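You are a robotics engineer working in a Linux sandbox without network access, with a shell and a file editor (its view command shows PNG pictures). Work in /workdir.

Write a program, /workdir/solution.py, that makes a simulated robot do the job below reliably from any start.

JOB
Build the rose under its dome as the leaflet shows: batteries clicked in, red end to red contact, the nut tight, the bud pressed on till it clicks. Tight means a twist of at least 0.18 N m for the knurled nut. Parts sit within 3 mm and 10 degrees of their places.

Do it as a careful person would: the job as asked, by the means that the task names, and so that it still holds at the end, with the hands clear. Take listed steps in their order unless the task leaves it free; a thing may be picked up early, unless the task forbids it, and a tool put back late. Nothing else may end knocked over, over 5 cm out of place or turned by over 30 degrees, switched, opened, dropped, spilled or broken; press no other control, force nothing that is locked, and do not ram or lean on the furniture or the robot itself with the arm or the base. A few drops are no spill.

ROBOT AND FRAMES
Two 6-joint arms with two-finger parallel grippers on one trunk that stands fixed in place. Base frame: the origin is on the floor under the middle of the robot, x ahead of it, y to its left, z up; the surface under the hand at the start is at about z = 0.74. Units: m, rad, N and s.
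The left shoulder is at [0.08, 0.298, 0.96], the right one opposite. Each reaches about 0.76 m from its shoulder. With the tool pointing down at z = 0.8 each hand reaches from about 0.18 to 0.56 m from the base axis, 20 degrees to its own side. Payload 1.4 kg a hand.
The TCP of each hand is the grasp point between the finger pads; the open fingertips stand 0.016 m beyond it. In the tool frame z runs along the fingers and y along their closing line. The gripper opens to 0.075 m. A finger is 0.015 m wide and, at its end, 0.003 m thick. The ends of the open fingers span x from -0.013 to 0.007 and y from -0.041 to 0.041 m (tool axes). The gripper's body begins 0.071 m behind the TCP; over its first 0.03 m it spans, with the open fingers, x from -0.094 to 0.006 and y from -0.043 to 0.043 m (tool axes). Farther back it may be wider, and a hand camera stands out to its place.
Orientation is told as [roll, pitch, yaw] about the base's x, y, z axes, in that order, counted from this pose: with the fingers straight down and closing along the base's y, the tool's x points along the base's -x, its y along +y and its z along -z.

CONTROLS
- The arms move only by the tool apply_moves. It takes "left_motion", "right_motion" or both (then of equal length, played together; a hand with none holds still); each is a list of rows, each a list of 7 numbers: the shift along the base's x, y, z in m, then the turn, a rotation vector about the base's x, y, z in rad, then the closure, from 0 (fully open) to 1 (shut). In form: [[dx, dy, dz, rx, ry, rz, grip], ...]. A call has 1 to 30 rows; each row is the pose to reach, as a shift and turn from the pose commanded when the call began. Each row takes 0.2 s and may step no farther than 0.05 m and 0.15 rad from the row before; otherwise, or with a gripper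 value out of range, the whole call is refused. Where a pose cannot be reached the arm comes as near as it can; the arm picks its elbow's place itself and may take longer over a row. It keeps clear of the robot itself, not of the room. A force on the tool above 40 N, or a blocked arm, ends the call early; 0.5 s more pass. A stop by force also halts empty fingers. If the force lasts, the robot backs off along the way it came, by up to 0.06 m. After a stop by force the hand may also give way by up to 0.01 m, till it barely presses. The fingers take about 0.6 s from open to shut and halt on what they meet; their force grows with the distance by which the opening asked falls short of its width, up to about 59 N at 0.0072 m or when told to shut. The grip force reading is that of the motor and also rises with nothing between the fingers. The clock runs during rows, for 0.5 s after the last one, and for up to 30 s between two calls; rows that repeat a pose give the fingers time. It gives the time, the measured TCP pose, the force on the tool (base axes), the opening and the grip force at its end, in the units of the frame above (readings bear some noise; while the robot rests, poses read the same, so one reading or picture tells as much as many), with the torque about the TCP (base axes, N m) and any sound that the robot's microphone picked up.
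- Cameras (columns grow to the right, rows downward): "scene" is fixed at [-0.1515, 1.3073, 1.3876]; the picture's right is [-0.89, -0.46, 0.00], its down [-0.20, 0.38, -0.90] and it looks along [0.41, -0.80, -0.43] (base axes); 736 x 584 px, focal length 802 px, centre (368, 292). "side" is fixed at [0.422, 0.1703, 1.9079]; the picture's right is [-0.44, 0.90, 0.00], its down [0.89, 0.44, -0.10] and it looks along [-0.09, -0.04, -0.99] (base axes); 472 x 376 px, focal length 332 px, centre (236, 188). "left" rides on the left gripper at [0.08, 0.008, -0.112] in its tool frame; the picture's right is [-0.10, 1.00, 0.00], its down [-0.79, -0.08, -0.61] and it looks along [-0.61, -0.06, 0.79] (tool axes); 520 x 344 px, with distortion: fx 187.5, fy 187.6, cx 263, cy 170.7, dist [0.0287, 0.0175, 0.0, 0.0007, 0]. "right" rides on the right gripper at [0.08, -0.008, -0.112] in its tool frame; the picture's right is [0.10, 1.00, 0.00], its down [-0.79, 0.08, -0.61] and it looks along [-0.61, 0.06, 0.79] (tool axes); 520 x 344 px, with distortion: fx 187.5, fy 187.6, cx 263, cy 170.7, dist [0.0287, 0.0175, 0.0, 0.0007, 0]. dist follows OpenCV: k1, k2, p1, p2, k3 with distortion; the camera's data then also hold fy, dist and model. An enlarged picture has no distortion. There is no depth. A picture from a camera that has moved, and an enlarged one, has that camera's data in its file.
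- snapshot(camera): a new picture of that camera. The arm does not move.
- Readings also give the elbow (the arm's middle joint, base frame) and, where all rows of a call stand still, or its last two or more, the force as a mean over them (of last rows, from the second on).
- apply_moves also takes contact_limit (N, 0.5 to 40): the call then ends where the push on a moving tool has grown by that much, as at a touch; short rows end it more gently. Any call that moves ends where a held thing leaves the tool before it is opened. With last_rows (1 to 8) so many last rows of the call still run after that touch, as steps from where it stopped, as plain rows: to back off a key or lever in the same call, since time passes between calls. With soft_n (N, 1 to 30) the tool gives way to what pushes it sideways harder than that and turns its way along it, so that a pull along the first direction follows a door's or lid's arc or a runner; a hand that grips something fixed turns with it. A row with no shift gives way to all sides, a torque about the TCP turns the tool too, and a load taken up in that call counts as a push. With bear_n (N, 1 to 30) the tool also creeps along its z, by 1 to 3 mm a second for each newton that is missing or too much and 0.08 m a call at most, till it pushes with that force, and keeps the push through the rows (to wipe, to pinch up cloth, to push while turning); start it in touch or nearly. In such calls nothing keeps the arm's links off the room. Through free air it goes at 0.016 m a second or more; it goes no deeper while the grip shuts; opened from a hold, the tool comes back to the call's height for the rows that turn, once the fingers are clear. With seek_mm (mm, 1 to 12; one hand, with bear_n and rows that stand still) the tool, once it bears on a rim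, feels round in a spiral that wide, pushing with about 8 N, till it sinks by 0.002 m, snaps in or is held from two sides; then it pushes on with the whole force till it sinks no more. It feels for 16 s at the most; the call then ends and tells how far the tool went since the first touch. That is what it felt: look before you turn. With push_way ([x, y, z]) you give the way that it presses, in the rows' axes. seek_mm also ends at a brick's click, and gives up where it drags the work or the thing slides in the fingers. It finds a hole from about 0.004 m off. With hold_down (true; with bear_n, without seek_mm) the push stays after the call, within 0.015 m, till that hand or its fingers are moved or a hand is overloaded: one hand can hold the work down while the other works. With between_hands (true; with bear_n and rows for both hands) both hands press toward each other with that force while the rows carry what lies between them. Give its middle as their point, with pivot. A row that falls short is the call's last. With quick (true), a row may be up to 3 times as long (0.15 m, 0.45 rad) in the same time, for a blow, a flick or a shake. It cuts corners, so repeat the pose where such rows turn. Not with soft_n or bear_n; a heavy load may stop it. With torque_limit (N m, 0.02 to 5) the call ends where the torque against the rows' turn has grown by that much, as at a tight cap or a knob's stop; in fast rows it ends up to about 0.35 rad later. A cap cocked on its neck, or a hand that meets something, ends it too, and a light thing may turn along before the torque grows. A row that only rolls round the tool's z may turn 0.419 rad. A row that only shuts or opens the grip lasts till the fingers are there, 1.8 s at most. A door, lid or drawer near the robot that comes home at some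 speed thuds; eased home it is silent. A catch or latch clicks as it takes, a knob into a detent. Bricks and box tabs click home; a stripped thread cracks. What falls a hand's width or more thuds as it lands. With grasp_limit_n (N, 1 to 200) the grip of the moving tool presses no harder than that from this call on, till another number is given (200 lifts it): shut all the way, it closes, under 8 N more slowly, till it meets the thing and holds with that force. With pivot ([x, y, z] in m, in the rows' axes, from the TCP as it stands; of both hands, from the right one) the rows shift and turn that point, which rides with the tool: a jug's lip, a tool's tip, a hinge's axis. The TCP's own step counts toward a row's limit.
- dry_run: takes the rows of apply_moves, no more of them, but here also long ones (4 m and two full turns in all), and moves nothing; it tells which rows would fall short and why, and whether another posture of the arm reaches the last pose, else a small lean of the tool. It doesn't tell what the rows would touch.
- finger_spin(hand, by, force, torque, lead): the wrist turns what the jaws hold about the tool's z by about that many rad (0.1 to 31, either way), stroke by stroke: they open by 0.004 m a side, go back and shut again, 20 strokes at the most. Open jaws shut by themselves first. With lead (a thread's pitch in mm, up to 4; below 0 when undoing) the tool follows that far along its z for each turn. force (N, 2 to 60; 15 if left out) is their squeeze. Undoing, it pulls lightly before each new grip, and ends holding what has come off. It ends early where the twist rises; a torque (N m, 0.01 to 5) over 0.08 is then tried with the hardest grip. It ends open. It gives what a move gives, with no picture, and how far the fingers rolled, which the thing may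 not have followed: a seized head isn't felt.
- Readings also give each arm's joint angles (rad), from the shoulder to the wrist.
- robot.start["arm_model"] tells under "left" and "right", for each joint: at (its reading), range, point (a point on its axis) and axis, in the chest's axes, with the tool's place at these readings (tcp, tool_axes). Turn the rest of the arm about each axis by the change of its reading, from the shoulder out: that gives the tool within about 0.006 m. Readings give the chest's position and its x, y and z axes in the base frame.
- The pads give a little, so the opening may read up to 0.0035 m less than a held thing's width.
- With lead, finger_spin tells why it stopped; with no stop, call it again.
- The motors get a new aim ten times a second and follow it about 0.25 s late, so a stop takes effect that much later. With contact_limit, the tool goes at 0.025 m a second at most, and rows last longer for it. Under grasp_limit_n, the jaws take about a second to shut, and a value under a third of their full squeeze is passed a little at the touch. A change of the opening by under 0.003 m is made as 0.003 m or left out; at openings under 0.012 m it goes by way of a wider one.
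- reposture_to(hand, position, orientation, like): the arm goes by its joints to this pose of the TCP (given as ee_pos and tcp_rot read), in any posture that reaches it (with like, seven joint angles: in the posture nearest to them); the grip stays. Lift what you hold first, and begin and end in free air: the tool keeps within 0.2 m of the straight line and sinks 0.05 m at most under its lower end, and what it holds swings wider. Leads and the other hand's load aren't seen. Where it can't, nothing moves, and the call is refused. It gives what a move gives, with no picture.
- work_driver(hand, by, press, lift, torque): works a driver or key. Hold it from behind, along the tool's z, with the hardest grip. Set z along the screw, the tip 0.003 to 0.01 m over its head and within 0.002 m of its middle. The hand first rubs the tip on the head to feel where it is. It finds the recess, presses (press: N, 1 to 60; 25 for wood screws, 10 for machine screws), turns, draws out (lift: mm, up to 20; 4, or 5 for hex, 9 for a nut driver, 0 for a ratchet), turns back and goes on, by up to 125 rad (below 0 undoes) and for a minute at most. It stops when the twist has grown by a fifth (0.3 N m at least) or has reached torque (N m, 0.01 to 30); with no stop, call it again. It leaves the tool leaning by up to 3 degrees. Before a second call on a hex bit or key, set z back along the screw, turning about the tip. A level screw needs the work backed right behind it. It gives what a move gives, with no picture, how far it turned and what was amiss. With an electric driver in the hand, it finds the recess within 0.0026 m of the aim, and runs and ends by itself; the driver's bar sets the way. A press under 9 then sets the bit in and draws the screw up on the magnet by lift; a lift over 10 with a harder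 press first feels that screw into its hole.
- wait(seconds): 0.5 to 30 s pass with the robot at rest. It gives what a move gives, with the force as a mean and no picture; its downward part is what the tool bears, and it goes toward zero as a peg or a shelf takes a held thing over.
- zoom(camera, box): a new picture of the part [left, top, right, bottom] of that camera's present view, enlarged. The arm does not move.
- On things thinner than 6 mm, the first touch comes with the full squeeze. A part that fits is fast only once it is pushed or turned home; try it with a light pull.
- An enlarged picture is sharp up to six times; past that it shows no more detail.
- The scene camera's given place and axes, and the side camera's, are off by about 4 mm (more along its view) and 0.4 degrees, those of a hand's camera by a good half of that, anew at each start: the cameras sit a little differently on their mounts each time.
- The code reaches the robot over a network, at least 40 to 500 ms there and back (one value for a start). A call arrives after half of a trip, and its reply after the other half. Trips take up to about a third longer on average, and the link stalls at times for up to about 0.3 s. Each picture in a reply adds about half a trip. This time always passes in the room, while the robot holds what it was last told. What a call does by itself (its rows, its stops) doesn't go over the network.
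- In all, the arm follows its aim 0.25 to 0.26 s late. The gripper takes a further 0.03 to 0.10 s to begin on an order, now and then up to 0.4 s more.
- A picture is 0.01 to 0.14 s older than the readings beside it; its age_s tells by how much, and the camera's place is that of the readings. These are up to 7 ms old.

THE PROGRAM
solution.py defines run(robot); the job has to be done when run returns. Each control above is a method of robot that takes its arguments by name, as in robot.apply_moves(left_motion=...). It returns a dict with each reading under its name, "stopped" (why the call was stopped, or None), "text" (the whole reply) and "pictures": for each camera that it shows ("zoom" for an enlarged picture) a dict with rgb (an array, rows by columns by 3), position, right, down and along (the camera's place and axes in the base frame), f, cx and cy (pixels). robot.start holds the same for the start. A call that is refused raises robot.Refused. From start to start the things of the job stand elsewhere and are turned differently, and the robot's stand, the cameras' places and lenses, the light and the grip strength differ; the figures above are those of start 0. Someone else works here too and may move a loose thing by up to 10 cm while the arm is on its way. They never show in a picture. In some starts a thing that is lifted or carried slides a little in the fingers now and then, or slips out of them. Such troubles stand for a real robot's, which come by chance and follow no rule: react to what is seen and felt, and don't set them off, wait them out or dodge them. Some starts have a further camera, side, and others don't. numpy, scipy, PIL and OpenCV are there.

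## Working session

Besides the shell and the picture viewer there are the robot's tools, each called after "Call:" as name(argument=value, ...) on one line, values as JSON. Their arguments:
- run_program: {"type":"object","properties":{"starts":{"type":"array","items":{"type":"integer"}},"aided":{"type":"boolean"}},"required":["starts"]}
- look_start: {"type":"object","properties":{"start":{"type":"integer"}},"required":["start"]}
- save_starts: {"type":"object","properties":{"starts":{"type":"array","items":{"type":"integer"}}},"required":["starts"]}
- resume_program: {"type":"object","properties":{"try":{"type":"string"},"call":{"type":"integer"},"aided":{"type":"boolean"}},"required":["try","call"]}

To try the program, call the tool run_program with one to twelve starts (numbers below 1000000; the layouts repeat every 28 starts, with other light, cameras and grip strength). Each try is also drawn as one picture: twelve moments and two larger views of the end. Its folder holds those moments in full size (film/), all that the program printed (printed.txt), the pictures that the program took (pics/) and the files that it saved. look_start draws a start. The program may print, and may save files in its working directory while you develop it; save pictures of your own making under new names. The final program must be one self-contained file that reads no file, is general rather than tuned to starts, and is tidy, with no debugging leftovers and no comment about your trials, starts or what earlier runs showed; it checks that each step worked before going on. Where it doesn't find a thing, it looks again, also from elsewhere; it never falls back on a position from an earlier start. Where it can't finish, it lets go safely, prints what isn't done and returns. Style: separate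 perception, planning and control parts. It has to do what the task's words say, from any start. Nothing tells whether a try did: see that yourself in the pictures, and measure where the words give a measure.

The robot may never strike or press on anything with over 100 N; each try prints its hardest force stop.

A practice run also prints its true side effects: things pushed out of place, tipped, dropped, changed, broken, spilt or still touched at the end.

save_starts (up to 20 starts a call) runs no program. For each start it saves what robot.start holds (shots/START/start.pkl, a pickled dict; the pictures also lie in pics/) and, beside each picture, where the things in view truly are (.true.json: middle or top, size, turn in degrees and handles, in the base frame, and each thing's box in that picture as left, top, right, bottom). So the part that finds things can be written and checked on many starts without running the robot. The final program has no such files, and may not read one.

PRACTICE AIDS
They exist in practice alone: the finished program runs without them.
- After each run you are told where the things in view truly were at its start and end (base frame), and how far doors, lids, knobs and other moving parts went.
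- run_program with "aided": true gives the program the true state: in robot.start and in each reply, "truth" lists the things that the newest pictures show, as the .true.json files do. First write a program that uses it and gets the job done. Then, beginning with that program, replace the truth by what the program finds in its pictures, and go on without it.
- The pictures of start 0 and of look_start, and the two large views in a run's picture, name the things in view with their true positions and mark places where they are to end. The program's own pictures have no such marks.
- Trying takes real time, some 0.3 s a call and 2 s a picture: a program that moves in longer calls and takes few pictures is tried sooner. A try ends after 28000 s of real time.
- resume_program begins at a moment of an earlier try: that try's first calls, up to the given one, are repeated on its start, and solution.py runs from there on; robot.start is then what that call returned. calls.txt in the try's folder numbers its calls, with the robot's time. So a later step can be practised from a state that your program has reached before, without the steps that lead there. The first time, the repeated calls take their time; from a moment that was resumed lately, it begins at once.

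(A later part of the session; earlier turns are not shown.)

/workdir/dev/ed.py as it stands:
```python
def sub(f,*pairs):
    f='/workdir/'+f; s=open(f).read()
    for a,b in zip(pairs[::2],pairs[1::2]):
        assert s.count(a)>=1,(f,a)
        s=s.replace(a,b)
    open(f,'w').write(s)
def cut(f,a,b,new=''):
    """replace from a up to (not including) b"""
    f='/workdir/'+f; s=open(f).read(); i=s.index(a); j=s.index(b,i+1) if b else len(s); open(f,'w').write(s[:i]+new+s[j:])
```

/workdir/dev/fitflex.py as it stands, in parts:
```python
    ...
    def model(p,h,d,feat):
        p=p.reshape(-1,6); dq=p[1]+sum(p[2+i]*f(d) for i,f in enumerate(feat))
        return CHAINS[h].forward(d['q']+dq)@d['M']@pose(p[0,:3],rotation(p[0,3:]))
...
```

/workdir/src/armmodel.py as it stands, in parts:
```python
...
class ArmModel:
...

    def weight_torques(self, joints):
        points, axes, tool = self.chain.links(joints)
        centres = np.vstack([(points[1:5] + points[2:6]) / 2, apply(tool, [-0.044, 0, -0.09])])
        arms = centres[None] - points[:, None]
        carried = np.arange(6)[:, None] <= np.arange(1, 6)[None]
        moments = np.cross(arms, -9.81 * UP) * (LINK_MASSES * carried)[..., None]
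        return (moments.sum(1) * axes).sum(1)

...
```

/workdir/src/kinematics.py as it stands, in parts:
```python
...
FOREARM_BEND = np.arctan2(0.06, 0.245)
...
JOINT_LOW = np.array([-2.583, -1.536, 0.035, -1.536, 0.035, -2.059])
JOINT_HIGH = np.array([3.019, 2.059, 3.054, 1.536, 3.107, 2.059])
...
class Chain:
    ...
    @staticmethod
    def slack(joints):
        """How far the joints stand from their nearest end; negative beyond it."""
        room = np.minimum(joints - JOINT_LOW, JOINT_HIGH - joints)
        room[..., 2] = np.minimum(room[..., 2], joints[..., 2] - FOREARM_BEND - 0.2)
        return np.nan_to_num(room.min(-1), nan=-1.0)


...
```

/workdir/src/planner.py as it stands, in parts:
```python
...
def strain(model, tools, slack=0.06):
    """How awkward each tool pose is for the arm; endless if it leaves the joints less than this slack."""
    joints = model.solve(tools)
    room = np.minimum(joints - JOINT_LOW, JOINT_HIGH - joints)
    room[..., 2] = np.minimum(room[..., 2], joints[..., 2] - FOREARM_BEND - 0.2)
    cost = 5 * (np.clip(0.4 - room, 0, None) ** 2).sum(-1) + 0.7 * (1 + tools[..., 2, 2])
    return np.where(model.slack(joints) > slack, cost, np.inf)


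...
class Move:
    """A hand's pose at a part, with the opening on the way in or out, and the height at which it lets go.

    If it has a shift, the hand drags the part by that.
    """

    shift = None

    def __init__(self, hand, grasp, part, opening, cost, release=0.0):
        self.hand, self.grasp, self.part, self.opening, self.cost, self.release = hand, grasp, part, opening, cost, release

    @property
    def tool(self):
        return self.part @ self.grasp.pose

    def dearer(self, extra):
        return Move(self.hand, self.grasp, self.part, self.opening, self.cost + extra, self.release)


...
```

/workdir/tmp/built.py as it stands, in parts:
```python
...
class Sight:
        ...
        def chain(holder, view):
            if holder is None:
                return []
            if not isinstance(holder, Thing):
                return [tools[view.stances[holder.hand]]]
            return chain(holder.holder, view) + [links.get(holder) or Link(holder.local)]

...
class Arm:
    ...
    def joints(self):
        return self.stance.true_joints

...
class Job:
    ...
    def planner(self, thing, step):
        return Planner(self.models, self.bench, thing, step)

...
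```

```bash
cd /workdir; cat src/skills.py src/scout.py
```

```text
import itertools
from contextlib import suppress
import numpy as np
from geometry import *
from kinematics import *
from shapes import *
from control import *
from collision import *
from grasps import *
from planner import *
from sight import *
from leaflet import *

# ----------------------------------------------------------------------------
# Picking up, handing over and setting down.
# ----------------------------------------------------------------------------
GRIP_FORCES = {LARGE_RING: 20, SMALL_RING: 20, PETAL: 40}
WEIGHTS = {DOME: 1.8}
DRAG_FORCE = 3
EMPTY = 0.4 * MM
LOOKOUTS = np.array(list(itertools.product((0.22, 0.36, 0.5), (-0.1, 0.08, 0.26, 0.44, 0.6), (0.98, 1.1))))


class Missing(Trouble):
    """A thing is not where it was thought to be."""

    def __init__(self, thing):
        super().__init__(f"the {thing.kind.name} is not where it was")
        self.thing = thing


class Hands:
    """What the two hands do with one part at a time."""

    def __init__(self, rig, sight, bench):
        self.rig, self.sight, self.bench, self.arms = rig, sight, bench, rig.arms
        self.grasp = None

    def load(self, hand):
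        return next((thing for thing in self.bench.things if thing.holder is self.arms[hand]), None)

    def body(self, hand, joints=None, first=0):
        arm, load = self.arms[hand], self.load(hand)
        return arm_balls(arm.model, arm.joints if joints is None else joints, arm.width,
                         load and load_balls(load.kind, load.local), fine=False, first=first)

    def router(self, hand, opening=0.0):
        arm, load = self.arms[hand], self.load(hand)
        obstacles = Obstacles.of([thing.shape for thing in self.bench.things if thing is not load],
                                 self.body(OTHER[hand])[:, :3])
        return Router(arm.model, obstacles, max(arm.width, opening), load and load_balls(load.kind, load.local))

    def travel(self, hand, joints, opening=None):
        """Moves a hand to a posture, clear of everything; tells whether there was a way."""
        arm, load = self.arms[hand], self.load(hand)
        if abs(joints - arm.joints).max() < 0.06 and opening is None:
            return True
        router = self.router(hand, opening or 0.0)
        if router.width > arm.width + 4 * MM and router.room(arm.joints) < 4 * MM:
            for higher in router.raised(arm.joints, 0.05):
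                self.travel(hand, higher)
        path = router.route(arm.joints, joints)
        if path:
            self.rig.follow({hand: path}, 0.6 if load and load.kind is DOME else 1.0, opening)
            self.rig.regain(hand)
        return bool(path)

    def rise(self, hand, height=None):
        """Lifts a hand straight up: so far, or else until it is higher than anything on the bench."""
        arm = self.arms[hand]
        height = height or TABLE_HEIGHT + 0.22 - arm.pose[2, 3]
        router = self.router(hand)
        router.ends = [(arm.joints, router.room(arm.joints))]
        for higher in router.raised(arm.joints, height) if height > 0.01 else ():
            if router.clear(arm.joints, higher):
                self.rig.follow({hand: [higher]}, 0.7)

    def park(self, hand):
        """Takes a hand out of the way; the other one goes first if it has to."""
        if not (self.travel(hand, PARKED) or self.travel(OTHER[hand], PARKED) and self.travel(hand, PARKED)):
            raise Trouble(f"no clear way for the {hand} arm")

    def reach(self, hand, tool, opening=None):
        """Brings a hand to a pose; the other one makes way if it is empty."""
        joints, other = self.arms[hand].model.solve(tool), OTHER[hand]
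        if self.arms[hand].model.slack(joints) < -0.01:
            raise Trouble(f"the {hand} arm cannot reach there")
        crowded = not self.load(other) and Obstacles([self.body(other)[:, :3]]).room(self.body(hand, joints), 0.09) < 0.08
        if crowded or not self.travel(hand, joints, opening):
            if not self.load(other):
                self.park(other)
            if not self.travel(hand, joints, opening):
                raise Trouble(f"no clear way for the {hand} arm")

    def post(self, hand, marks, eyes, better_than=0.0):
        """Takes a hand's camera to where it adds most to the views of these marks from these places, if there is such a place."""
        arm = self.arms[hand]
        spots = LOOKOUTS * (1, arm.chain.side, 1)
        tools = np.array([pose(spot, frame(way, np.cross(UP, way))) @ turn(UP, roll)
                          for spot, way in zip(spots, marks.mean(0) - spots) for roll in (-0.9, 0, 0.9)])
        postures = arm.model.solve(tools[strain(arm.model, tools, 0.12) < np.inf])
        router, other = self.router(hand), Obstacles([self.body(OTHER[hand])[:, :3]])
        merits = np.array([self.sight.worth_from(hand, joints, marks, eyes) - 0.12 * abs(joints - arm.joints) @ Router.WEIGHTS
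                           for joints in postures])
        return any(other.room(self.body(hand, joints), 0.07) > 0.06 and router.room(joints) > Router.MARGIN - MM
                   and self.travel(hand, joints) for joints in postures[np.argsort(-merits)[:sum(merits > better_than)]])

    def watch(self, main, marks, wanted=0.45):
        """Posts the other hand's camera where it sees these marks from a second side, if no camera does."""
        best = self.sight.witnesses(main, marks)[0][1]
        if best < wanted:
            self.post(OTHER[main], marks, [self.sight.eye(main)], best)

    def held(self, thing):
        """The grasp by which a part is now held."""
        width = np.clip(self.grasp.width, thing.holder.width, thing.holder.width + 3.5 * MM)
        return Grasp(thing.kind, inverse(thing.local), width, places=self.grasp.places, passes=self.grasp.passes)

    def take(self, hand, thing, grasp):
        """Shuts the fingers on a part; tells whether they found it."""
        arm = self.arms[hand]
        with suppress(Trouble):
            self.rig.shut(hand, GRIP_FORCES.get(thing.kind, 200) / (2 if thing.kind is PETAL and grasp.width > 0.02 else 1))
        note("shut", arm.width, self.rig.reply[hand + "_grip_force"])  # dev
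        return arm.width > EMPTY and abs(arm.width - grasp.width) < (5 if grasp.places else 15) * MM

    def check_hold(self, thing):
        """Finds how the part sits in the fingers; tells whether it was seen there."""
        arm, points = thing.holder, box(thing.middle, thing.kind.mesh.radius + 5 * MM)
        if arm.width < EMPTY:
            thing.put_on(None, thing.pose)
            arm.weight = 0.0
            raise Missing(thing)
        for others in (1, 3):
            views = self.sight.pictures(arm.hand, marks_on(thing), points, others)
            look = self.sight.locate(views, thing, {thing: loose(thing.kind, 2 * MM)}, swung(thing))
            note("hold", look, thing)  # dev
            if look.agreement(thing) > POSSIBLE:
                return bool(look.adopt())
            self.watch(arm.hand, marks_on(thing), 1.0)
        return False

    def close_in(self, hand, goal):
        """Brings the open fingers round a part; if they end up aside, they go back and come again."""
        arm, start, aim = self.arms[hand], self.arms[hand].pose, goal
        for tolerance in (2.2 * MM, 2.6 * MM, 3.2 * MM):
            self.rig.glide(hand, backed(aim, 0.02), aim)
            miss = apply(goal, FINGERTIP * UP) - apply(arm.pose, FINGERTIP * UP)
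            note("at grasp", -miss, "elbow %.2f" % arm.joints[2])  # dev
            if np.linalg.norm(miss) < tolerance:
                return
            self.rig.glide(hand, backed(aim, 0.02))
            if np.linalg.norm(miss) > 7 * MM:
                break
            aim = shifted(aim, 0.5 * miss)
        self.rig.glide(hand, start)
        raise Trouble(f"something is in the way of the {hand} hand")

    def spot(self, hand, thing):
        """Finds a part that lies before this hand; gives the look."""
        views = self.sight.pictures(hand, marks_on(thing), box(thing.middle, thing.kind.mesh.radius + 8 * MM))
        doubts = {thing: loose(thing.kind, 2 * MM, 5 * DEG)}
        look = self.sight.locate(views, thing, doubts)
        note("before pick", look, thing)  # dev
        if thing.kind is STEM and thing.pose[2, 2] < 0.7:
            reverse = look.links[thing].pose @ at(z=112, pitch=180)
            look = max(look, self.sight.examine(views, doubts, guesses={thing: reverse}), key=lambda look: look.agreement(thing))
            note("either way", look, thing)  # dev
        if look.agreement(thing) < POSSIBLE:
            raise Missing(thing)
        return look.adopt()

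    def approach(self, thing, move):
        self.reach(move.hand, backed(move.tool, STANDOFF), move.opening)
        return self.spot(move.hand, thing)

    def pick(self, thing, move, look, height=LIFT):
        hand, arm = move.hand, self.arms[move.hand]
        if abs(arm.width - move.opening) > 2 * MM:
            self.rig.open_to(hand, move.opening)
        goal = look.correction(arm) @ move.tool
        self.close_in(hand, goal)
        miss = difference(arm.pose, goal)[:3] @ goal[:3, :3] * (1, 0, 1)
        if not self.take(hand, thing, move.grasp):
            self.let_go(hand, thing, move.opening)
            raise Trouble(f"the fingers missed the {thing.kind.name}")
        self.grasp, arm.weight, thing.failures = move.grasp, WEIGHTS.get(thing.kind, 0.0), ()
        thing.put_on(arm, arm.pose @ pose(-miss) @ inverse(move.grasp.settled) @ inverse(move.part) @ thing.pose)
        self.rig.glide(hand, *self.lifts(arm, height))
        self.check_hold(thing)

    def drag(self, thing, move, look, shift):
        arm = self.arms[move.hand]
        goal = look.correction(arm) @ move.tool
        self.rig.glide(arm.hand, shifted(backed(goal, 0.01), 6 * MM * UP), goal)
        note("on it", difference(arm.pose, goal))  # dev
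        self.rig.wipe(arm.hand, shifted(goal, shift), DRAG_FORCE)
        note("dragged", difference(arm.pose, shifted(goal, shift)))  # dev
        thing.pose, thing.failures = shifted(thing.pose, shift), ()
        self.rig.glide(arm.hand, shifted(arm.pose, 0.012 * UP), shifted(backed(arm.pose, 0.03), 0.02 * UP))
        self.spot(arm.hand, thing)

    def lifts(self, arm, height):
        """The poses by which a part is lifted clear; it is drawn in if the arm is at full stretch."""
        first = arm.eased(shifted(arm.pose, (height - LIFT / 2) * UP))
        inward = unit((arm.chain.foot - first[:3, 3]) * (1, 1, 0))
        tops = np.array([shifted(first, LIFT / 2 * (UP + inward * share)) for share in (0, 0.5, 1, 2)])
        return [first, *tops[arm.model.slack(arm.model.solve(tops)) > 0.02][:1]]

    def let_go(self, hand, thing, opening):
        """Opens the fingers and draws them back until they are clear of the part."""
        arm = self.arms[hand]
        self.rig.unload(hand)
        self.rig.open_to(hand, opening)
        part, back = Obstacles([surface(*thing.shape)]), backed(arm.pose, 0.02)
        for distance in (0.03, 0.045, 0.06, 0.08):
            if arm.model.slack(arm.model.solve(backed(arm.pose, distance))) > 0:
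                back = backed(arm.pose, distance)
                if part.room(moved(back, hand_balls(0.0, False))) > 8 * MM:
                    break
        self.rig.glide(hand, back, speed=0.4)

    def hand_over(self, thing, move):
        giver, taker = thing.holder, self.arms[move.hand]
        self.reach(giver.hand, move.part @ inverse(thing.local))
        self.reach(taker.hand, backed(thing.pose @ move.grasp.pose, STANDOFF), move.opening)
        points = box(thing.middle, thing.kind.mesh.radius + 8 * MM)
        look = self.sight.locate(self.sight.pictures(taker.hand, marks_on(thing), points, 2), thing,
                                 {thing: loose(thing.kind, 1.5 * MM, 4 * DEG)})
        note("before handover", look, thing)  # dev
        if look.agreement(thing) < POSSIBLE:
            raise Trouble(f"the {thing.kind.name} is not seen in the fingers")
        look.adopt()
        self.close_in(taker.hand, look.correction(taker) @ inverse(look.correction(giver)) @ thing.pose @ move.grasp.pose)
        if not self.take(taker.hand, thing, move.grasp):
            self.let_go(taker.hand, thing, move.opening)
            raise Trouble(f"the {taker.hand} hand missed the {thing.kind.name}")
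        opening, self.grasp = self.grasp.width + 12 * MM, move.grasp
        thing.put_on(taker, taker.pose @ inverse(move.grasp.settled))
        self.let_go(giver.hand, thing, opening)
        self.check_hold(thing)

    def set_down(self, thing, move):
        arm = thing.holder
        goal = move.part @ inverse(thing.local)
        self.reach(arm.hand, shifted(goal, LIFT * UP))
        self.rig.glide(arm.hand, shifted(goal, -1.5 * MM * UP))
        thing.put_on(None, move.part)
        thing.stages += (move.part,)
        self.let_go(arm.hand, thing, move.opening)
import numpy as np
from geometry import *
from kinematics import *
from shapes import *
from spotting import *
from bench import *
from control import *
from sight import *
from skills import *
from survey import *

# ----------------------------------------------------------------------------
# Noticing that things have moved, and finding them again.
# ----------------------------------------------------------------------------
STRAY = 0.14


class Scout:
    def __init__(self, hands):
        self.hands, self.rig, self.bench, self.sight = hands, hands.rig, hands.bench, hands.sight
        self.cameras, self.shown = self.sight.cameras, {}

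    def colour_shares(self, view, thing):
        """How surely each point on a thing shows in its own colour; nan where it is hidden."""
        mesh = thing.kind.mesh
        points, faces = mesh.scatter(max(3 * MM, mesh.radius / 20))
        solid = mesh.colours[faces] != GLASS
        points, colours = apply(thing.pose, points[solid]), mesh.colours[faces[solid]]
        clear = view.shows(points) & ~meets(view, points, [other.shape for other in self.bench.things], 3 * MM)[0]
        shares = view.palette(view.sample(view.project(points)[None])[0])[np.arange(len(points)), colours]
        return np.where(clear, shares, np.nan)

    def moved_things(self):
        """The loose things that have lost their colour in a fixed camera's picture since they last showed in it."""
        view, moved = self.cameras.take("scene"), []
        for thing in self.bench.things:
            if thing.holder is None and thing.kind is not LEAFLET:
                shares = self.colour_shares(view, thing)
                place, before = self.shown.get(thing, (thing.middle, shares))
                if np.linalg.norm(place - thing.middle) > 4 * MM:
                    place, before = thing.middle, shares
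                both = np.isfinite(shares + before)
                if before[both].sum() > max(4, 0.2 * np.nansum(before)) and shares[both].sum() < 0.55 * before[both].sum():
                    note("moved", thing.kind.name, "%.1f %.1f" % (before[both].sum(), shares[both].sum()))  # dev
                    moved.append(thing)
                self.shown[thing] = place, np.where(np.isfinite(shares), shares, before)
        return moved

    def empty_hands(self):
        return [hand for hand in HANDS if not self.hands.load(hand)]

    def views_round(self, marks, points, count):
        """Pictures of these points from so many lookouts of each empty hand, and from the fixed cameras."""
        views = []
        for hand in self.empty_hands():
            self.hands.rise(hand)
            self.hands.park(hand)
        for hand in self.empty_hands():
            for _ in range(count):
                if self.hands.post(hand, marks, [view.pose[:3, 3] for view in views], -0.1):
                    views += filter(None, [self.cameras.enlarge(hand, points)])
            self.hands.park(hand)
        return views + list(filter(None, [self.cameras.enlarge(camera, points) for camera in self.cameras.fixed]))

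    def views_of_bench(self, swing):
        """The first round of pictures again, with the arms swung aside by this angle."""
        views = []
        for hand in self.empty_hands():
            for posture in SURVEY_POSTURES + swing * np.eye(6)[0]:
                if self.hands.travel(hand, posture):
                    views += self.cameras.beyond_fingers(hand)
            self.hands.park(hand)
        return views + [view for camera in self.cameras.fixed for view in self.cameras.tiles(camera, BENCH, 2.6)]

    def take_in(self, views, low, high, lost=None):
        """Brings the bench up to date with what these views show of a stretch of it."""
        bench, bases = self.bench, self.bench.of(BASE)
        self.cameras.calibration.pin(views)
        before = list(bench.things)
        bench.drop_unseen(views, low, high, lost)
        chart = Chart(views, low, high)
        bench.find_flat_things(chart)
        bench.find_tall_things(chart)
        bench.find_small_parts(chart)
        for thing in bench.of(BASE) + bench.of(CALYX):
            if thing not in before:
                thing.pose = spun_to_marks(thing.kind, thing.pose, best_views(views, thing.middle, thing.kind.mesh.radius, 8))
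        for old in bases:
            for new in bench.of(BASE):
                old.pose = new.pose
                bench.things.remove(new)
            bench.things.append(old)
        for thing in bench.things:  # dev
            if thing not in before:  # dev
                note("found", thing.kind.name, "%.2f" % thing.agreement, thing.middle, thing.kind.unrest(thing.pose) / DEG + 1)  # dev

    def views_of_base(self):
        base = self.bench.of(BASE)[0]
        return self.views_round(marks_on(base) + 0.02 * UP, np.vstack([box(base.middle, 0.09), base.middle + 0.14 * UP]), 3)

    def search_base(self, kind):
        if self.bench.lacks(kind) and self.bench.of(BASE) and kind is not DOME:
            middle, views = self.bench.of(BASE)[0].middle[:2], self.views_of_base()
            self.cameras.calibration.pin(views)
            self.bench.find_on_base(kind, Chart(views, middle - 0.09, middle + 0.09))
            for thing in self.bench.of(kind):  # dev
                note("on base?", thing.kind.name, "%.2f" % thing.agreement, thing.middle)  # dev

    def search(self, kind, lost=None):
        """Looks round where a thing was lost, on the base and over the whole bench; tells whether all of this kind are found."""
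        if lost:
            spot = np.r_[lost.middle[:2], TABLE_HEIGHT + 0.01]
            marks = spot + np.stack(np.meshgrid(*[np.linspace(-0.07, 0.07, 5)] * 2, [0]), -1).reshape(-1, 3)
            reach = STRAY + (kind.mesh.radius if kind in UPRIGHT else 0)
            points = np.vstack([box(spot, reach)[[0, 1, 3, 4]], spot + 2 * kind.mesh.middle])
            self.take_in(self.views_round(marks, points, 3), spot[:2] - reach, spot[:2] + reach, lost)
        for swing in (0.0, 0.15):
            self.search_base(kind)
            if self.bench.lacks(kind):
                self.take_in(self.views_of_bench(swing), BENCH_LOW, BENCH_HIGH)
        return not self.bench.lacks(kind)

    def lies_elsewhere(self, thing):
        """Whether one more loose thing of a built-in part's kind turns up, and not in that part's place."""
        self.bench.things.remove(thing)
        try:
            self.search(thing.kind, thing)
        finally:
            self.bench.things = [other for other in self.bench.things
                                 if other.kind is not thing.kind or np.linalg.norm(other.middle - thing.middle) > 4 * MM] + [thing]
        return len(self.bench.of(thing.kind)) > thing.kind.count
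```

```bash
cd /workdir; export OMP_NUM_THREADS=1
python3 - <<'E'
import sys; sys.path.insert(0,'dev')
from ed import *
sub('src/planner.py','''    room = np.minimum(joints - JOINT_LOW, JOINT_HIGH - joints)
    room[..., 2] = np.minimum(room[..., 2], joints[..., 2] - FOREARM_BEND - 0.2)
    cost = 5 * (np.clip(0.4 - room, 0, None) ** 2).sum(-1) + 0.7 * (1 + tools[..., 2, 2])
''','''    cost = 5 * (np.clip(0.4 - model.chain.room(joints), 0, None) ** 2).sum(-1) + 0.7 * (1 + tools[..., 2, 2])
    cost += 60 * np.clip(model.sure_elbow - joints[..., 2], 0, None) ** 2
''')
sub('src/kinematics.py','''    def slack(joints):
        """How far the joints stand from their nearest end; negative beyond it."""
        room = np.minimum(joints - JOINT_LOW, JOINT_HIGH - joints)
        room[..., 2] = np.minimum(room[..., 2], joints[..., 2] - FOREARM_BEND - 0.2)
        return np.nan_to_num(room.min(-1), nan=-1.0)
''','''    def room(joints):
        """How far each joint stands from its nearer end; negative beyond it."""
        room = np.minimum(joints - JOINT_LOW, JOINT_HIGH - joints)
        room[..., 2] = np.minimum(room[..., 2], joints[..., 2] - FOREARM_BEND - 0.2)
        return room

    def slack(self, joints):
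        return np.nan_to_num(self.room(joints).min(-1), nan=-1.0)
''')
sub('src/armmodel.py','''    def weight_torques(self, joints):''','''    @property
    def sure_elbow(self):
        """The elbow's angle under which the arm is so straight that it falls short of this model."""
        return 0.6 + 7 * min(0.02, np.linalg.norm(self.values[self.FOOT][:2]))

    def weight_torques(self, joints):''')
E
grep -n "Chain.slack\|\.slack(" src/*.py dev/*.py | grep -v "model.slack\|\]\.slack" | head; cat dev/devjob.py; cat dev/sweep.sh; cat dev/fake.py; ls tmp/lay
```

```text
src/armmodel.py:78:        return np.minimum(self.chain.slack(joints), self.chain.slack(joints - self.values[self.ZERO]))
dev/basic.py:61:        return c.slack(a)>0 and c.slack(q)>0.02 and all(crude_clear(c.forward(a+(q-a)*u),G,obst) for u in np.linspace(0.05,1,20))
dev/d_survey.py:21:    if c.slack(q)>0.12 and ok(q): C.append(q)
dev/d_survey.py:32:    if c.slack(q)>0.05:
dev/t_kin.py:22:        ok=c.slack(c.solve(T))>0.03
"""dev: notes with overlays, checkpoints"""
from draw import *
import job
from job import *
STATE={'rig':None,'n':0,'dir':'.'}
os.makedirs('looks',exist_ok=True) if os.getcwd().startswith('/workdir/runs') else None
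def fmt(x):
    if isinstance(x,np.ndarray) and x.shape==(6,): return dfmt(x)
    if isinstance(x,np.ndarray): return str((x*1e3).round(1))
    if isinstance(x,(float,np.floating)): return '%.1f'%(x*1e3) if abs(x)<.3 else '%.1f'%x
    return str(x)
def dfmt(d): return '[%.1f %.1f %.1f %.0fdeg]'%(*d[:3]*1e3,np.linalg.norm(d[3:])/DEG)
def show(look,title):
    ims=[]
    for v in {s[0]:0 for s in look.fit.sightings}:
        out=[o for o in look.fit.outlines if o.view is v]; k=480/v.size[0]
        im=cv2.resize(v.rgb[:,:,::-1],None,fx=k,fy=k,interpolation=cv2.INTER_AREA); im=(255*(im/255.)**0.7).astype(np.uint8)
        for o in out:
            for p,m in zip(v.pixels(apply(o.placement(),o.points))[::2],o.matched[::2]): cv2.circle(im,tuple(np.round(((p+.5)*k-.5)*8).astype(int)),5,(255,255,0) if m>.5 else (255,0,255),-1,cv2.LINE_AA,3)
        im=np.ascontiguousarray(im[::-1,::-1] if v.camera in HANDS else im[30:-30]); cv2.putText(im,title,(3,14),0,.45,(0,0,0),3); cv2.putText(im,title,(3,14),0,.45,(255,255,255),1); ims.append(im)
    for i,im in enumerate(ims): cv2.imwrite(f"{STATE['dir']}/looks/{STATE['rig'].robot.n:04d}_{STATE['n']:03d}_{i}.jpg",im)
    STATE['n']+=1
def note(*words):
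    rig=STATE['rig']; out=[]; look=None
    if rig is None: return
    for w in words:
        if isinstance(w,Look): look=w
        elif isinstance(w,Thing) and look: L=look.links[w]; out.append(f'{w.kind.name} {look.agreement(w):.2f} d{dfmt(difference(L.pose@pose(w.kind.mesh.middle),L.expected@pose(w.kind.mesh.middle)))}')
        else: out.append(fmt(w))
    if look: out.append('/'.join(v.camera[:2] for v in {s[0]:0 for s in look.fit.sightings}))
    if look: show(look,f'{rig.robot.n} '+' '.join(o.split(' d[')[0] for o in out))
    line=f"[{rig.robot.n}] "+' '.join(out)
    with open(STATE['dir']+'/notes.txt','a') as f: f.write(' '.join(line.split())+'\n')
def save(obj,rig,name):
    robot=rig.robot; rig.robot=None; pickle.dump(obj,open(f"{STATE['dir']}/ck_{robot.n:04d}_{name}.pkl",'wb')); rig.robot=robot
def checkpoint(J,step):
    note('=====',step.name,'t=%.0f'%getattr(J.rig.robot,'t',0)); save(J,J.rig,step.name.replace(' ',''))
import bench as B
Rig.clicked=False
B.print=lambda *a:note(*[str(x) for x in a]) if STATE['rig'] else None
for m in list(sys.modules.values()):
    if '/workdir/src' in str(getattr(m,'__file__','')): m.note=note; m.checkpoint=checkpoint
def restore(run,call): return pickle.load(open(glob.glob(f'{path_of(run)}/ck_{call:04d}_*')[0],'rb'))
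def begin(robot):
    J=Job(Recorder(robot)); STATE['rig']=J.rig; save(J,J.rig,'start'); return J
def resume(robot,run,call):
    J=restore(run,call); J.rig.robot=Recorder(robot,call); STATE['rig']=J.rig; return J
def offline():
    os.makedirs('/workdir/tmp/off/looks',exist_ok=True); STATE['dir']='/workdir/tmp/off'; open('/workdir/tmp/off/notes.txt','w')
    for f in glob.glob('/workdir/tmp/off/looks/*')+glob.glob('/workdir/tmp/off/ck*'): os.remove(f)
def again(run,call):
    """offline: the state at a checkpoint, with the recorded replies to come"""
    J=restore(run,call); J.rig.robot=Replay(run,call); STATE['rig']=J.rig; offline(); return J
def lenient():
    """replay that passes over reposture calls which were not recorded, and skips recorded ones"""
    def regain(s,hand):
        r=s.robot
        if r.i+1<len(r.log) and r.log[r.i+1][1]=='reposture_to': s.call('reposture_to'); s.read([hand])
        s.arms[hand].command_known=True
    Rig.regain=regain
def ck(run,name): return int(sorted(glob.glob(path_of(run)+f'/ck_*{name}*'))[0].split('ck_')[1][:4])
def inject(J,kinds,seed=0,late=False):
    """lets the part of each of these kinds fall once, somewhere on its way to the seat"""
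    rng=np.random.default_rng(seed); kinds=list(kinds); plain=Rig.follow
    def follow(s,paths,speed=1.0,opening=None):
        hand=next(iter(paths)); load=J.hands.load(hand); arm=s.arms[hand]
        if load and load.kind in kinds and speed==1.0 and len(paths)==1:
            rows=arm.commands(arm.paced(paths[hand],speed))
            if len(rows)>=8:
                kinds.remove(load.kind); k=min(int(len(rows)*rng.uniform(.7 if late else .05,.95)),len(rows)-3); w=arm.width
                if k>24: s.play({hand:rows[:k-10]}); rows=rows[k-10:]; k=10
                rows=arm.within_limits(rows[:k+3]); R=[[*map(float,difference(r,arm.command)),1.0 if i<len(rows)-3 else float(max(0,1-(w+.02)/FULL_OPENING))] for i,r in enumerate(rows)]
                s.call('apply_moves',**{hand+'_motion':R}); arm.command=rows[-1]; s.read([hand]); s.shut(hand)
                note('DROP',load.kind.name,load.middle,s.reply.get('heard')); print('drop',load.kind.name,load.middle.round(3))
                raise Trouble('dropped')
        plain(s,paths,speed,opening)
    Rig.follow=follow
def persist(J):
    """goes on after a step has been given up"""
    while J.steps_left():
        J.run()
        if J.steps_left():
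            step=J.next_step()
            if step.kind in (STEM,CALYX,LEAF): break
            J.done.add(step.name)
#!/bin/bash
cd /workdir/dev; export OMP_NUM_THREADS=1
L="${@:-$(cat runs.txt)}"
echo $L | tr ' ' '\n' | xargs -P2 -I{} sh -c 'timeout 900 python3 fake.py {} > ../tmp/fake/{}.out 2>&1'
for r in $L; do grep -v "stands under" ../tmp/fake/$r.out | grep -v 'Not done' | uniq | tail -4 | cut -c1-120; done
"""dev: a kinematic stand-in for the robot, to find slips of the pen"""
from devjob import *
import devjob
class Fake:
    class Refused(Exception): pass
    def __init__(s,H):
        s.H=H; s.n=0; s.t=0.; s.cmd={h:a.command.copy() for h,a in H.arms.items()}; s.w={h:a.width for h,a in H.arms.items()}; s.pics=0; s.start=None
    def reply(s,**k):
        s.n+=1; r={'t':s.t,'text':'','stopped':None,**k}
        for h in HANDS:
            T=s.cmd[h]; q=CHAINS[h].solve(T); assert np.isfinite(q).all(),'unreachable'
            r.update({h+'_ee_pos':T[:3,3].tolist(),h+'_tcp_rot':Rotation.from_matrix(T[:3,:3]@TOOL_DOWN).as_euler('xyz').tolist(),h+'_joint angles':np.insert(q,2,0).tolist(),h+'_width':s.w[h],h+'_grip_force':0,h+'_force':[0,0,0],h+'_torque':[0,0,0]})
        return r
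    def apply_moves(s,**kw):
        for h in HANDS:
            rows=kw.get(h+'_motion')
            if rows:
                R=np.array(rows); assert len(R)<=30 and np.isfinite(R).all(); P=np.array([nudged(s.cmd[h],r[:6]) for r in np.vstack([np.zeros(7),R])])
                k=3 if kw.get('quick') else 1
                assert np.linalg.norm(np.diff(P[:,:3,3],axis=0),axis=1).max()<=.05*k,'step'
                if turn_angles(P[1:],P[:-1]).max()>.15*k: print('turn',turn_angles(P[1:],P[:-1]).max())
                s.cmd[h]=P[-1]; s.w[h]=(1-R[-1,6])*.075 if R[-1,6]<1 else (s.w[h] if s.H.load(h) else getattr(s,'want',0)); n=len(R)
        s.t+=.2*n+.7; return s.reply()
    def reposture_to(s,**kw): return s.reply()
    def picture(s,camera):
        s.pics+=1; s.t+=.4; return {**s.P[camera],'rgb':np.full_like(s.P[camera]['rgb'],120)}
    def snapshot(s,camera): return s.reply(pictures={camera:s.picture(camera)})
    def zoom(s,camera,box): return s.reply(pictures={'zoom':s.picture(camera)})
def fake(run,fresh=False):
    os.makedirs(f'/workdir/tmp/fake/{run}/looks',exist_ok=True); os.chdir(f'/workdir/tmp/fake/{run}'); f=f'/workdir/tmp/lay/J{run}.pkl'
    if fresh or not os.path.exists(f):
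        R=Replay(run); J=Job(R); J.rig.robot=None; pickle.dump((J,R.start['pictures']),open(f,'wb'))
    J,P=pickle.load(open(f,'rb')); F=Fake(J.hands); F.P=P; J.rig.robot=F; STATE['rig']=J.rig; open('notes.txt','w')
    Look.agreement=lambda s,*t:.9; Look.misplaced=lambda s,t:False; devjob.show=lambda *a:None; devjob.save=lambda *a:None
    import control
    if control.SAG.any(): control.FRICTION*=1e-3; control.FRICTION_BY_LOAD*=0; control.SAG*=0; control.SAG_BY_LOAD*=0; control.JOINT_STIFFNESS*=100
    import fitter; fitter.snap=lambda rig,*a:setattr(rig,'clicked',True); Screwing.run=lambda s:note('stroke',s.best_stroke()[2]/DEG+1); Scout.moved_things=lambda s:[]
    def take2(s,hand,thing,grasp): s.rig.robot.want=grasp.width; s.rig.shut(hand); return True
    Hands.take=take2
    def examine(s,views,doubts,reaches=None,guesses=None):
        class F: sightings=[]
        return Look(F,{t:Link(t.local) for t in doubts},{st:Link(st.tool) for st in s.rig.stances().values()})
    Sight.examine=examine; Sight.pictures=lambda *a:[]
    return J
if __name__=='__main__':
    for run in sys.argv[1:]:
        t=time.time(); J=fake(run); job.TRIES=2; J.run(); print(run,'%.0fs'%(time.time()-t),'robot %.0fs'%J.rig.robot.t); J.rig.robot=None; pickle.dump(J,open('stuck.pkl','wb'))
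J011_start0.pkl
J011_start1.pkl
J012_start11.pkl
J012_start14.pkl
J012_start15.pkl
J012_start3.pkl
J012_start7.pkl
J012_start8.pkl
J024_start2.pkl
J024_start4.pkl
J025_start5.pkl
J025_start6.pkl
J026_start10.pkl
J026_start9.pkl
J027_start13.pkl
J027_start16.pkl
J027_start17.pkl
J027_start18.pkl
J028_start19.pkl
J028_start20.pkl
J028_start21.pkl
J028_start22.pkl
J029_start23.pkl
J029_start24.pkl
J029_start25.pkl
J029_start26.pkl
J033_start35.pkl
J033_start37.pkl
J035_start39.pkl
J036_start45.pkl
J036_start47.pkl
```

```bash
cd /workdir; cat src/bench.py; tail -n 60 runs/036_start45/notes.txt | cut -c1-200
```

```text
import itertools
import cv2
import numpy as np
from geometry import *
from shapes import *
from fitting import *
from spotting import *

# ----------------------------------------------------------------------------
# What lies where on the bench.
# ----------------------------------------------------------------------------
BENCH_LOW, BENCH_HIGH = (0.14, -0.76), (0.88, 0.92)
ROUND, SLIGHT, ANY = [0], np.arange(-45, 46, 3) * DEG, np.arange(0, 180, 5) * DEG
# kind, its colours, the height at which they are looked for, the yaws to try
FLAT_THINGS = [(BASE, [BROWN, DARK, BRASS], 22, ROUND), (COVER, [OLIVE], 4, ROUND), (TRAY, [RED], 12, ANY),
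               (NEAR_BOARD, [WOOD], 12, SLIGHT), (FAR_BOARD, [WOOD], 12, SLIGHT), (CRADLE, [WOOD], 12, ANY)]
SMALL_PARTS = {RED: [BATTERY, PETAL, LARGE_RING, SMALL_RING], GREEN: [LEAF, CALYX], PINK: [BUD], BRASS: [NUT]}
PART_HEIGHTS, BASE_LEVELS = [4, 12, 22, 34], [12, 32, 115]
UPRIGHT = [kind for kind, *_ in FLAT_THINGS] + [DOME]
SURE = 0.66


class Thing:
    """Something on the bench, in a hand or on another thing; agreement is how well pictures bore its outline out.

    A part that is built in has a place: where it belongs in the base's frame, and may have been heard to click.
    The failures are the tool poses at which picking it up has not worked; the stages are the poses in which it was set down.
    """

    place, clicked, failures, stages = np.eye(4), False, (), ()

    def __init__(self, kind, transform, agreement=1.0):
        self.kind, self.holder, self.local, self.agreement = kind, None, transform, agreement

    @property
    def pose(self):
        return self.local if self.holder is None else self.holder.pose @ self.local

    @pose.setter
    def pose(self, transform):
        self.local = transform if self.holder is None else inverse(self.holder.pose) @ transform

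    def put_on(self, holder, transform):
        self.holder = holder
        self.pose = transform

    @property
    def shape(self):
        return self.kind.mesh, self.pose

    @property
    def points(self):
        return apply(self.pose, self.kind.mesh.points)

    @property
    def middle(self):
        return apply(self.pose, self.kind.mesh.middle)

    @property
    def top(self):
        points = self.points
        return points[points[:, 2] > points[:, 2].max() - 2 * MM].mean(0) * (1, 1, 0) + points[:, 2].max() * UP


def least_agreement(kind):
    return 0.22 if kind is DOME else 0.42


def upright_link(transform):
    return Link(transform, spread([10 * MM, 10 * MM, 0.2 * MM], [1e-3, 1e-3, 10 * DEG]))


class Bench:
    """The table top and the things found on it."""

    def __init__(self):
        self.things, self.corners = [], None

    def of(self, kind):
        return [thing for thing in self.things if thing.kind is kind]

    def lacks(self, kind):
        return len(self.of(kind)) < kind.count

    def scenery(self, spot, *without):
        """The shapes that may hide, or show behind, something at this spot."""
        return [thing.shape for thing in self.things if thing not in without
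                and np.linalg.norm(thing.middle - spot) < thing.kind.mesh.radius + 0.15]

    def free_cells(self, chart, kinds):
        """The cells over the table that nothing of these kinds covers."""
        free = chart.under(self.corners)
        for thing in self.things:
            if thing.kind in kinds and thing.holder is None:
                free &= ~chart.under(thing.points, 16 * MM if thing.kind is TRAY else 4 * MM)
        return free

    def find_table(self, chart):
        bare = cv2.morphologyEx(np.uint8(chart.shares([TABLE], [0]) > 0.5), cv2.MORPH_OPEN, np.ones((3, 3), np.uint8))
        _, labels, sizes, _ = cv2.connectedComponentsWithStats(bare)
        cells = chart.grid[labels == 1 + sizes[1:, cv2.CC_STAT_AREA].argmax()]
        self.corners = cv2.convexHull(np.float32(cells[:, :2]))[:, 0]

    def find_leaflet(self, features, views):
        """The leaning plane that holds most of the picture features, and the white stretch of it."""
        features = features[(features[:, 2] > TABLE_HEIGHT + 0.03) & (abs(features[:, 1]) < 0.65)]
        planes = np.array([at(yaw=yaw, pitch=30) for yaw in range(-60, 61)])
        depths = planes[:, :3, 0] @ (features - TABLE_HEIGHT * UP).T
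        counts = (abs(depths[:, :, None] - depths[:, None]) < 4 * MM).sum(2)
        if counts.max(initial=0) >= 10:
            index, point = np.unravel_index(counts.argmax(), counts.shape)
            heading = at(yaw=index - 60)
            edge = pose(TABLE_HEIGHT * UP) @ heading @ pose([depths[index, point] / np.cos(30 * DEG), 0, 0])
            along = np.arange(-1, 1, 5 * MM)
            sheet_points = np.stack(np.meshgrid([0], along, np.arange(0.01, 0.29, 0.01)), -1)[:, 0]
            white = votes(views, apply(edge @ at(pitch=30), sheet_points))[..., WHITE].mean(1)
            marks = apply(inverse(edge), features[abs(depths[index] - depths[index, point]) < 4 * MM])[:, 1]
            middle = along[(np.convolve(white, np.ones(86), "same") * (abs(along[:, None] - marks) < 0.215).mean(1) ** 2).argmax()]
            self.things.append(Thing(LEAFLET, edge @ pose([0, middle, 0])))

    def find_flat_things(self, chart):
        """Gives the pose of the table that these things stand on, against where it should be."""
        found = []
        for kind, colours, height, yaws in FLAT_THINGS:
            if self.lacks(kind):
                colours = colours + [cover.kind.colour for cover in self.of(COVER) if kind is BASE and cover.holder]
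                shares = chart.shares(colours, [height]) * self.free_cells(chart, [thing.kind for thing in self.things])
                transform, score = chart.footprint(kind, shares, yaws)
                if score > 0.3:
                    found.append(Thing(kind, transform))
                    self.things.append(found[-1])
        if not found:
            return np.eye(4)
        boards = self.of(NEAR_BOARD) + self.of(FAR_BOARD)
        for board, transform in zip(boards, sorted((board.pose for board in boards), key=lambda pose: pose[0, 3])):
            board.pose = transform
        centre = pose([0.45, 0, TABLE_HEIGHT])
        table = Link(centre, spread([1e-5, 1e-5, 5 * MM], [0.01, 0.01, 1e-5]))
        chains = {thing: [table, upright_link(inverse(centre) @ thing.pose)] for thing in found}
        Fit([(view, thing.kind.mesh, links) for thing, links in chains.items()
             for view in best_views(chart.views, thing.middle, thing.kind.mesh.radius / 2, 7)],
            lambda view: view.robot).solve([9 * MM, 5 * MM, 2.5 * MM, 1.5 * MM])
        for thing, links in chains.items():
            thing.pose = centre @ links[1].pose
        return table.pose @ inverse(centre)

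    def find_tall_things(self, chart):
        """The dome is told by its knob, and the stem by its top; if that does not stand, it is looked for lying."""
        for kind, heights, foot in ((DOME, [174], 0), (STEM, [60, 90], 3)):
            if self.lacks(kind):
                shares = np.mean([chart.shares([kind.colour], [height]) for height in heights], 0)
                spot, share = chart.peak(cv2.GaussianBlur(shares, (0, 0), 0.7) * self.free_cells(chart, [LEAFLET, BASE, COVER]))
                top = spot + heights[-1] * MM * UP
                views = best_views(chart.views, top, 0.03, 7)
                links = [upright_link(pose(spot + foot * MM * UP))]
                fit = Fit([(view, kind.mesh, links) for view in views], lambda view: self.scenery(spot) + view.robot)
                if share > 0.2 and fit.solve([5 * MM, 2.5 * MM, 1.5 * MM]).agreement(links[0])[0] > least_agreement(kind):
                    self.things.append(Thing(kind, links[0].pose))
        if self.lacks(STEM):
            free = self.free_cells(chart, [LEAFLET, BASE, LEAF, CALYX])
            spot, share = chart.likeliest(STEM, chart.shares([GREEN], PART_HEIGHTS) * free)
            self.things += filter(None, [share > 0.3 and self.identify(spot, [STEM], chart.views)])

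    def identify(self, spot, kinds, views):
        """The thing of one of these kinds that suits this spot best, or None."""
        scenery = self.scenery(spot)
        views = best_views(views, spot + 15 * MM * UP, 0.04, 6, scenery)
        guesses = {kind: likely_poses(kind, spot, views, scenery) for kind in kinds if len(views) >= 2}
        tried = []
        for count in (3, 10):
            for kind, poses in guesses.items():
                for guess in itertools.islice(poses, count):
                    transform, agreement = fit_part(kind, guess, views, scenery)
                    agreement -= 40 * max(0, hovering(kind, transform, scenery) - 2.5 * MM)
                    agreement -= 0.04 * min(kind.unrest(transform), 2.5)
                    tried.append(Thing(kind, grounded(kind, transform), agreement))
            tried.sort(key=lambda thing: -thing.agreement)
            if not tried or tried[0].agreement > SURE:
                break
            guesses = {thing.kind: guesses[thing.kind] for thing in tried[:5]}
        tried and print(spot[:2], [(t.kind.name, round(float(t.agreement), 2)) for t in tried[:5]])  # dev
        return tried[0] if tried and tried[0].agreement > 0.42 else None

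    def drop_unseen(self, views, low, high, lost):
        """Fits the loose things on a stretch of the bench again, and strikes off those that the views speak against.

        The lost thing goes too, unless they show it.
        """
        for thing in [thing for thing in self.things if thing.holder is None and thing.kind is not LEAFLET
                      and ((thing.middle[:2] > low) & (thing.middle[:2] < high)).all()]:
            scenery = self.scenery(thing.middle, thing)
            shown = best_views(views, thing.middle, min(thing.kind.mesh.radius, 0.04), 6, scenery)
            if len(shown) >= 2:
                links = [upright_link(thing.pose) if thing.kind in UPRIGHT else free_link(thing.kind, thing.pose, 3 * MM, 8 * DEG)]
                fit = Fit([(view, thing.kind.mesh, links) for view in shown], lambda view: scenery + view.robot)
                agreement = fit.solve([4 * MM, 2.5 * MM, 1.5 * MM]).agreement(links[0])[0]
                print("refit", thing.kind.name, round(agreement, 2))  # dev
                if agreement > least_agreement(thing.kind):
                    thing.pose = links[0].pose
                    continue
            if len(shown) >= 2 or thing is lost:
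                self.things.remove(thing)

    def find_small_parts(self, chart):
        for colour, kinds in SMALL_PARTS.items():
            shares = cv2.GaussianBlur(chart.shares([colour], PART_HEIGHTS), (0, 0), 1)
            untried = np.ones(shares.shape, bool)
            while any(map(self.lacks, kinds)):
                rest = shares * self.free_cells(chart, [LEAFLET, BASE, COVER, TRAY, STEM, *kinds])
                spot, share = chart.peak(rest * untried * (cv2.blur(rest, (3, 3)) > 0.75 * rest))
                if share < 0.15:
                    break
                untried &= ~chart.under(spot[None], 16 * MM)
                thing = self.identify(spot, list(filter(self.lacks, kinds)), chart.views)
                self.things += [thing] if thing else []
            for doubtful in [thing for thing in self.things if thing.kind in kinds and thing.agreement < SURE]:
                self.things.remove(doubtful)
                spot = np.r_[doubtful.middle[:2], TABLE_HEIGHT]
                self.things.append(self.identify(spot, list(filter(self.lacks, kinds)), chart.views) or doubtful)

    def find_on_base(self, kind, chart):
        """Looks for a part that has fallen into the base, onto it or into the flower."""
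        built, found = [thing for thing in self.things if thing.holder in self.things], []
        for level in BASE_LEVELS:
            shares = chart.shares([kind.colour], [level + height for height in PART_HEIGHTS[:3]])
            shares *= chart.under(self.of(BASE)[0].points, 0.03)
            for thing in built:
                if thing.kind.colour == kind.colour and abs(thing.middle[2] - TABLE_HEIGHT - level * MM) < 0.03:
                    shares[chart.under(thing.points)] *= 0.6
            for _ in range(3):
                spot, share = chart.likeliest(kind, shares)
                shares[chart.under(spot[None], 20 * MM)] = 0
                found += filter(None, [share > 0.3 and self.identify(spot + level * MM * UP, [kind], chart.views)])
        found = [thing for thing in found if all(np.linalg.norm(thing.middle - other.middle) > 6 * MM for other in self.of(kind))]
        self.things += sorted(found, key=lambda thing: thing.agreement)[-1:]
[553] before handover petal 0.85 d[0.9 -0.1 -0.4 2deg] ri/sc/si
[554] at grasp [-0.2 -1.4 -0.5] elbow 2.15
[555] shut 3.1 50.8
[559] hold petal 0.86 d[-1.4 -0.1 -0.5 1deg] ri/le
[559] seat 0.0 22.7 0.0
[564] aim petal 0.86 d[-0.3 0.3 0.1 1deg] calyx 0.68 d[-0.1 -0.0 0.2 0deg] all 0.75 ri/le/sc
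[564] hover [-0.7 -1.7 19.6]
[569] lowered [0. 0. 0.] [ 0.7 -0.7 16.3] [-0. -0.6 4.4] 12.0
[570] down [ 1. -1. -0.2] 0.0
[575] raw [ 0.7 -1. 0.3]
[575] CHECK petal 0.81 d[0.7 -1.0 0.3 3deg] calyx 0.72 d[0.2 0.1 -0.1 2deg] [ 0.7 -1. 0.3] 3 ri/sc/le
[575] ===== right petal t=797
[576] PLAN left petal left 5.5 8.6 w 44.0 None
[579] before pick petal 0.77 d[0.3 1.5 -0.9 3deg] le/sc
[580] at grasp [-2.3 -2.5 12.8] elbow 0.57
[582] TROUBLE something is in the way of the left hand
[583] PLAN left petal left 6.8 7.4 w 44.0 None
[586] before pick petal 0.33 d[-0.7 -0.8 0.9 1deg] le/sc
[586] TROUBLE the petal is not where it was
[607] refit far board 0.33
[607] refit small ring 0.44
[607] refit petal 0.37
[607] refit petal 0.41
[607] [0.6211 0.2804] [('petal', 0.41), ('petal', 0.36), ('petal', 0.34), ('petal', 0.34), ('petal', 0.29)]
[607] [0.5451 0.3084] [('petal', 0.29), ('petal', 0.28), ('petal', 0.05), ('petal', 0.0), ('petal', 0.0)]
[607] [0.6011 0.2764] [('petal', 0.44), ('petal', 0.41), ('petal', 0.34), ('petal', 0.33), ('petal', 0.32)]
[607] [0.5571 0.3284] [('petal', 0.31), ('petal', 0.21), ('petal', 0.18), ('petal', 0.17), ('petal', 0.17)]
[607] [0.5811 0.2524] [('petal', 0.3), ('petal', 0.21), ('petal', 0.16)]
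[607] [0.5371 0.3284] [('petal', 0.62), ('petal', 0.2), ('petal', 0.16), ('petal', 0.16), ('petal', 0.07)]
[607] [0.6059 0.2828] [('petal', 0.46), ('petal', 0.36), ('petal', 0.35), ('petal', 0.35), ('petal', 0.29)]
[607] [0.5396 0.3144] [('petal', 0.43), ('petal', 0.22), ('petal', 0.2), ('petal', 0.13), ('petal', 0.11)]
[607] found far board 1.00 [517.6 238.8 754. ] 1.0
[607] found petal 0.46 [606.5 283.4 744.9] 9.4
[607] found petal 0.43 [543.1 311.9 745.4] 3.0
[607] PLAN left petal left 0.8 27.3 w 44.8 makeshift None
[610] before pick petal 0.74 d[0.4 -1.2 -1.5 5deg] le/sc
[610] PLAN left petal left 6.0 8.3 w 44.0 None
[613] before pick petal 0.72 d[2.8 1.0 -0.5 1deg] le/sc
[615] at grasp [-1.9 0.3 -0.4] elbow 0.59
[616] shut 43.9 18.7
[619] hold petal 0.88 d[-1.5 1.7 -1.5 4deg] le/sc
[624] before handover petal 0.87 d[-0.1 0.1 0.1 0deg] ri/le/sc
[625] at grasp [ 0.4 -0.7 1. ] elbow 1.51
[626] shut 4.1 50.9
[630] hold petal 0.87 d[1.5 -1.4 1.9 5deg] ri/le
[630] seat 0.2 36.5 0.0
[636] aim petal 0.88 d[0.1 -0.3 -0.8 1deg] calyx 0.72 d[0.0 0.1 -0.0 0deg] all 0.75 ri/sc/si
[636] hover [-2.8 -0.2 15.4]
[641] lowered [0. 0. 0.] [ 0.3 0.3 15.9] [0.3 0.2 5.3] 12.0
[642] down [-0.5 1.2 0.3] 0.0
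[647] raw [0.1 1.1 0.5]
[647] CHECK petal 0.89 d[0.1 1.1 0.5 3deg] calyx 0.69 d[-0.2 0.1 -0.2 2deg] [0.1 1.1 0.5] 3 ri/sc/si
[647] ===== left petal t=922
[648] TROUBLE no hand can pick up the petal
[649] TROUBLE no hand can pick up the petal
[650] TROUBLE no hand can pick up the petal
[651] TROUBLE no hand can pick up the petal
[652] TROUBLE no hand can pick up the petal
[653] TROUBLE no hand can pick up the petal
[654] TROUBLE no hand can pick up the petal
```

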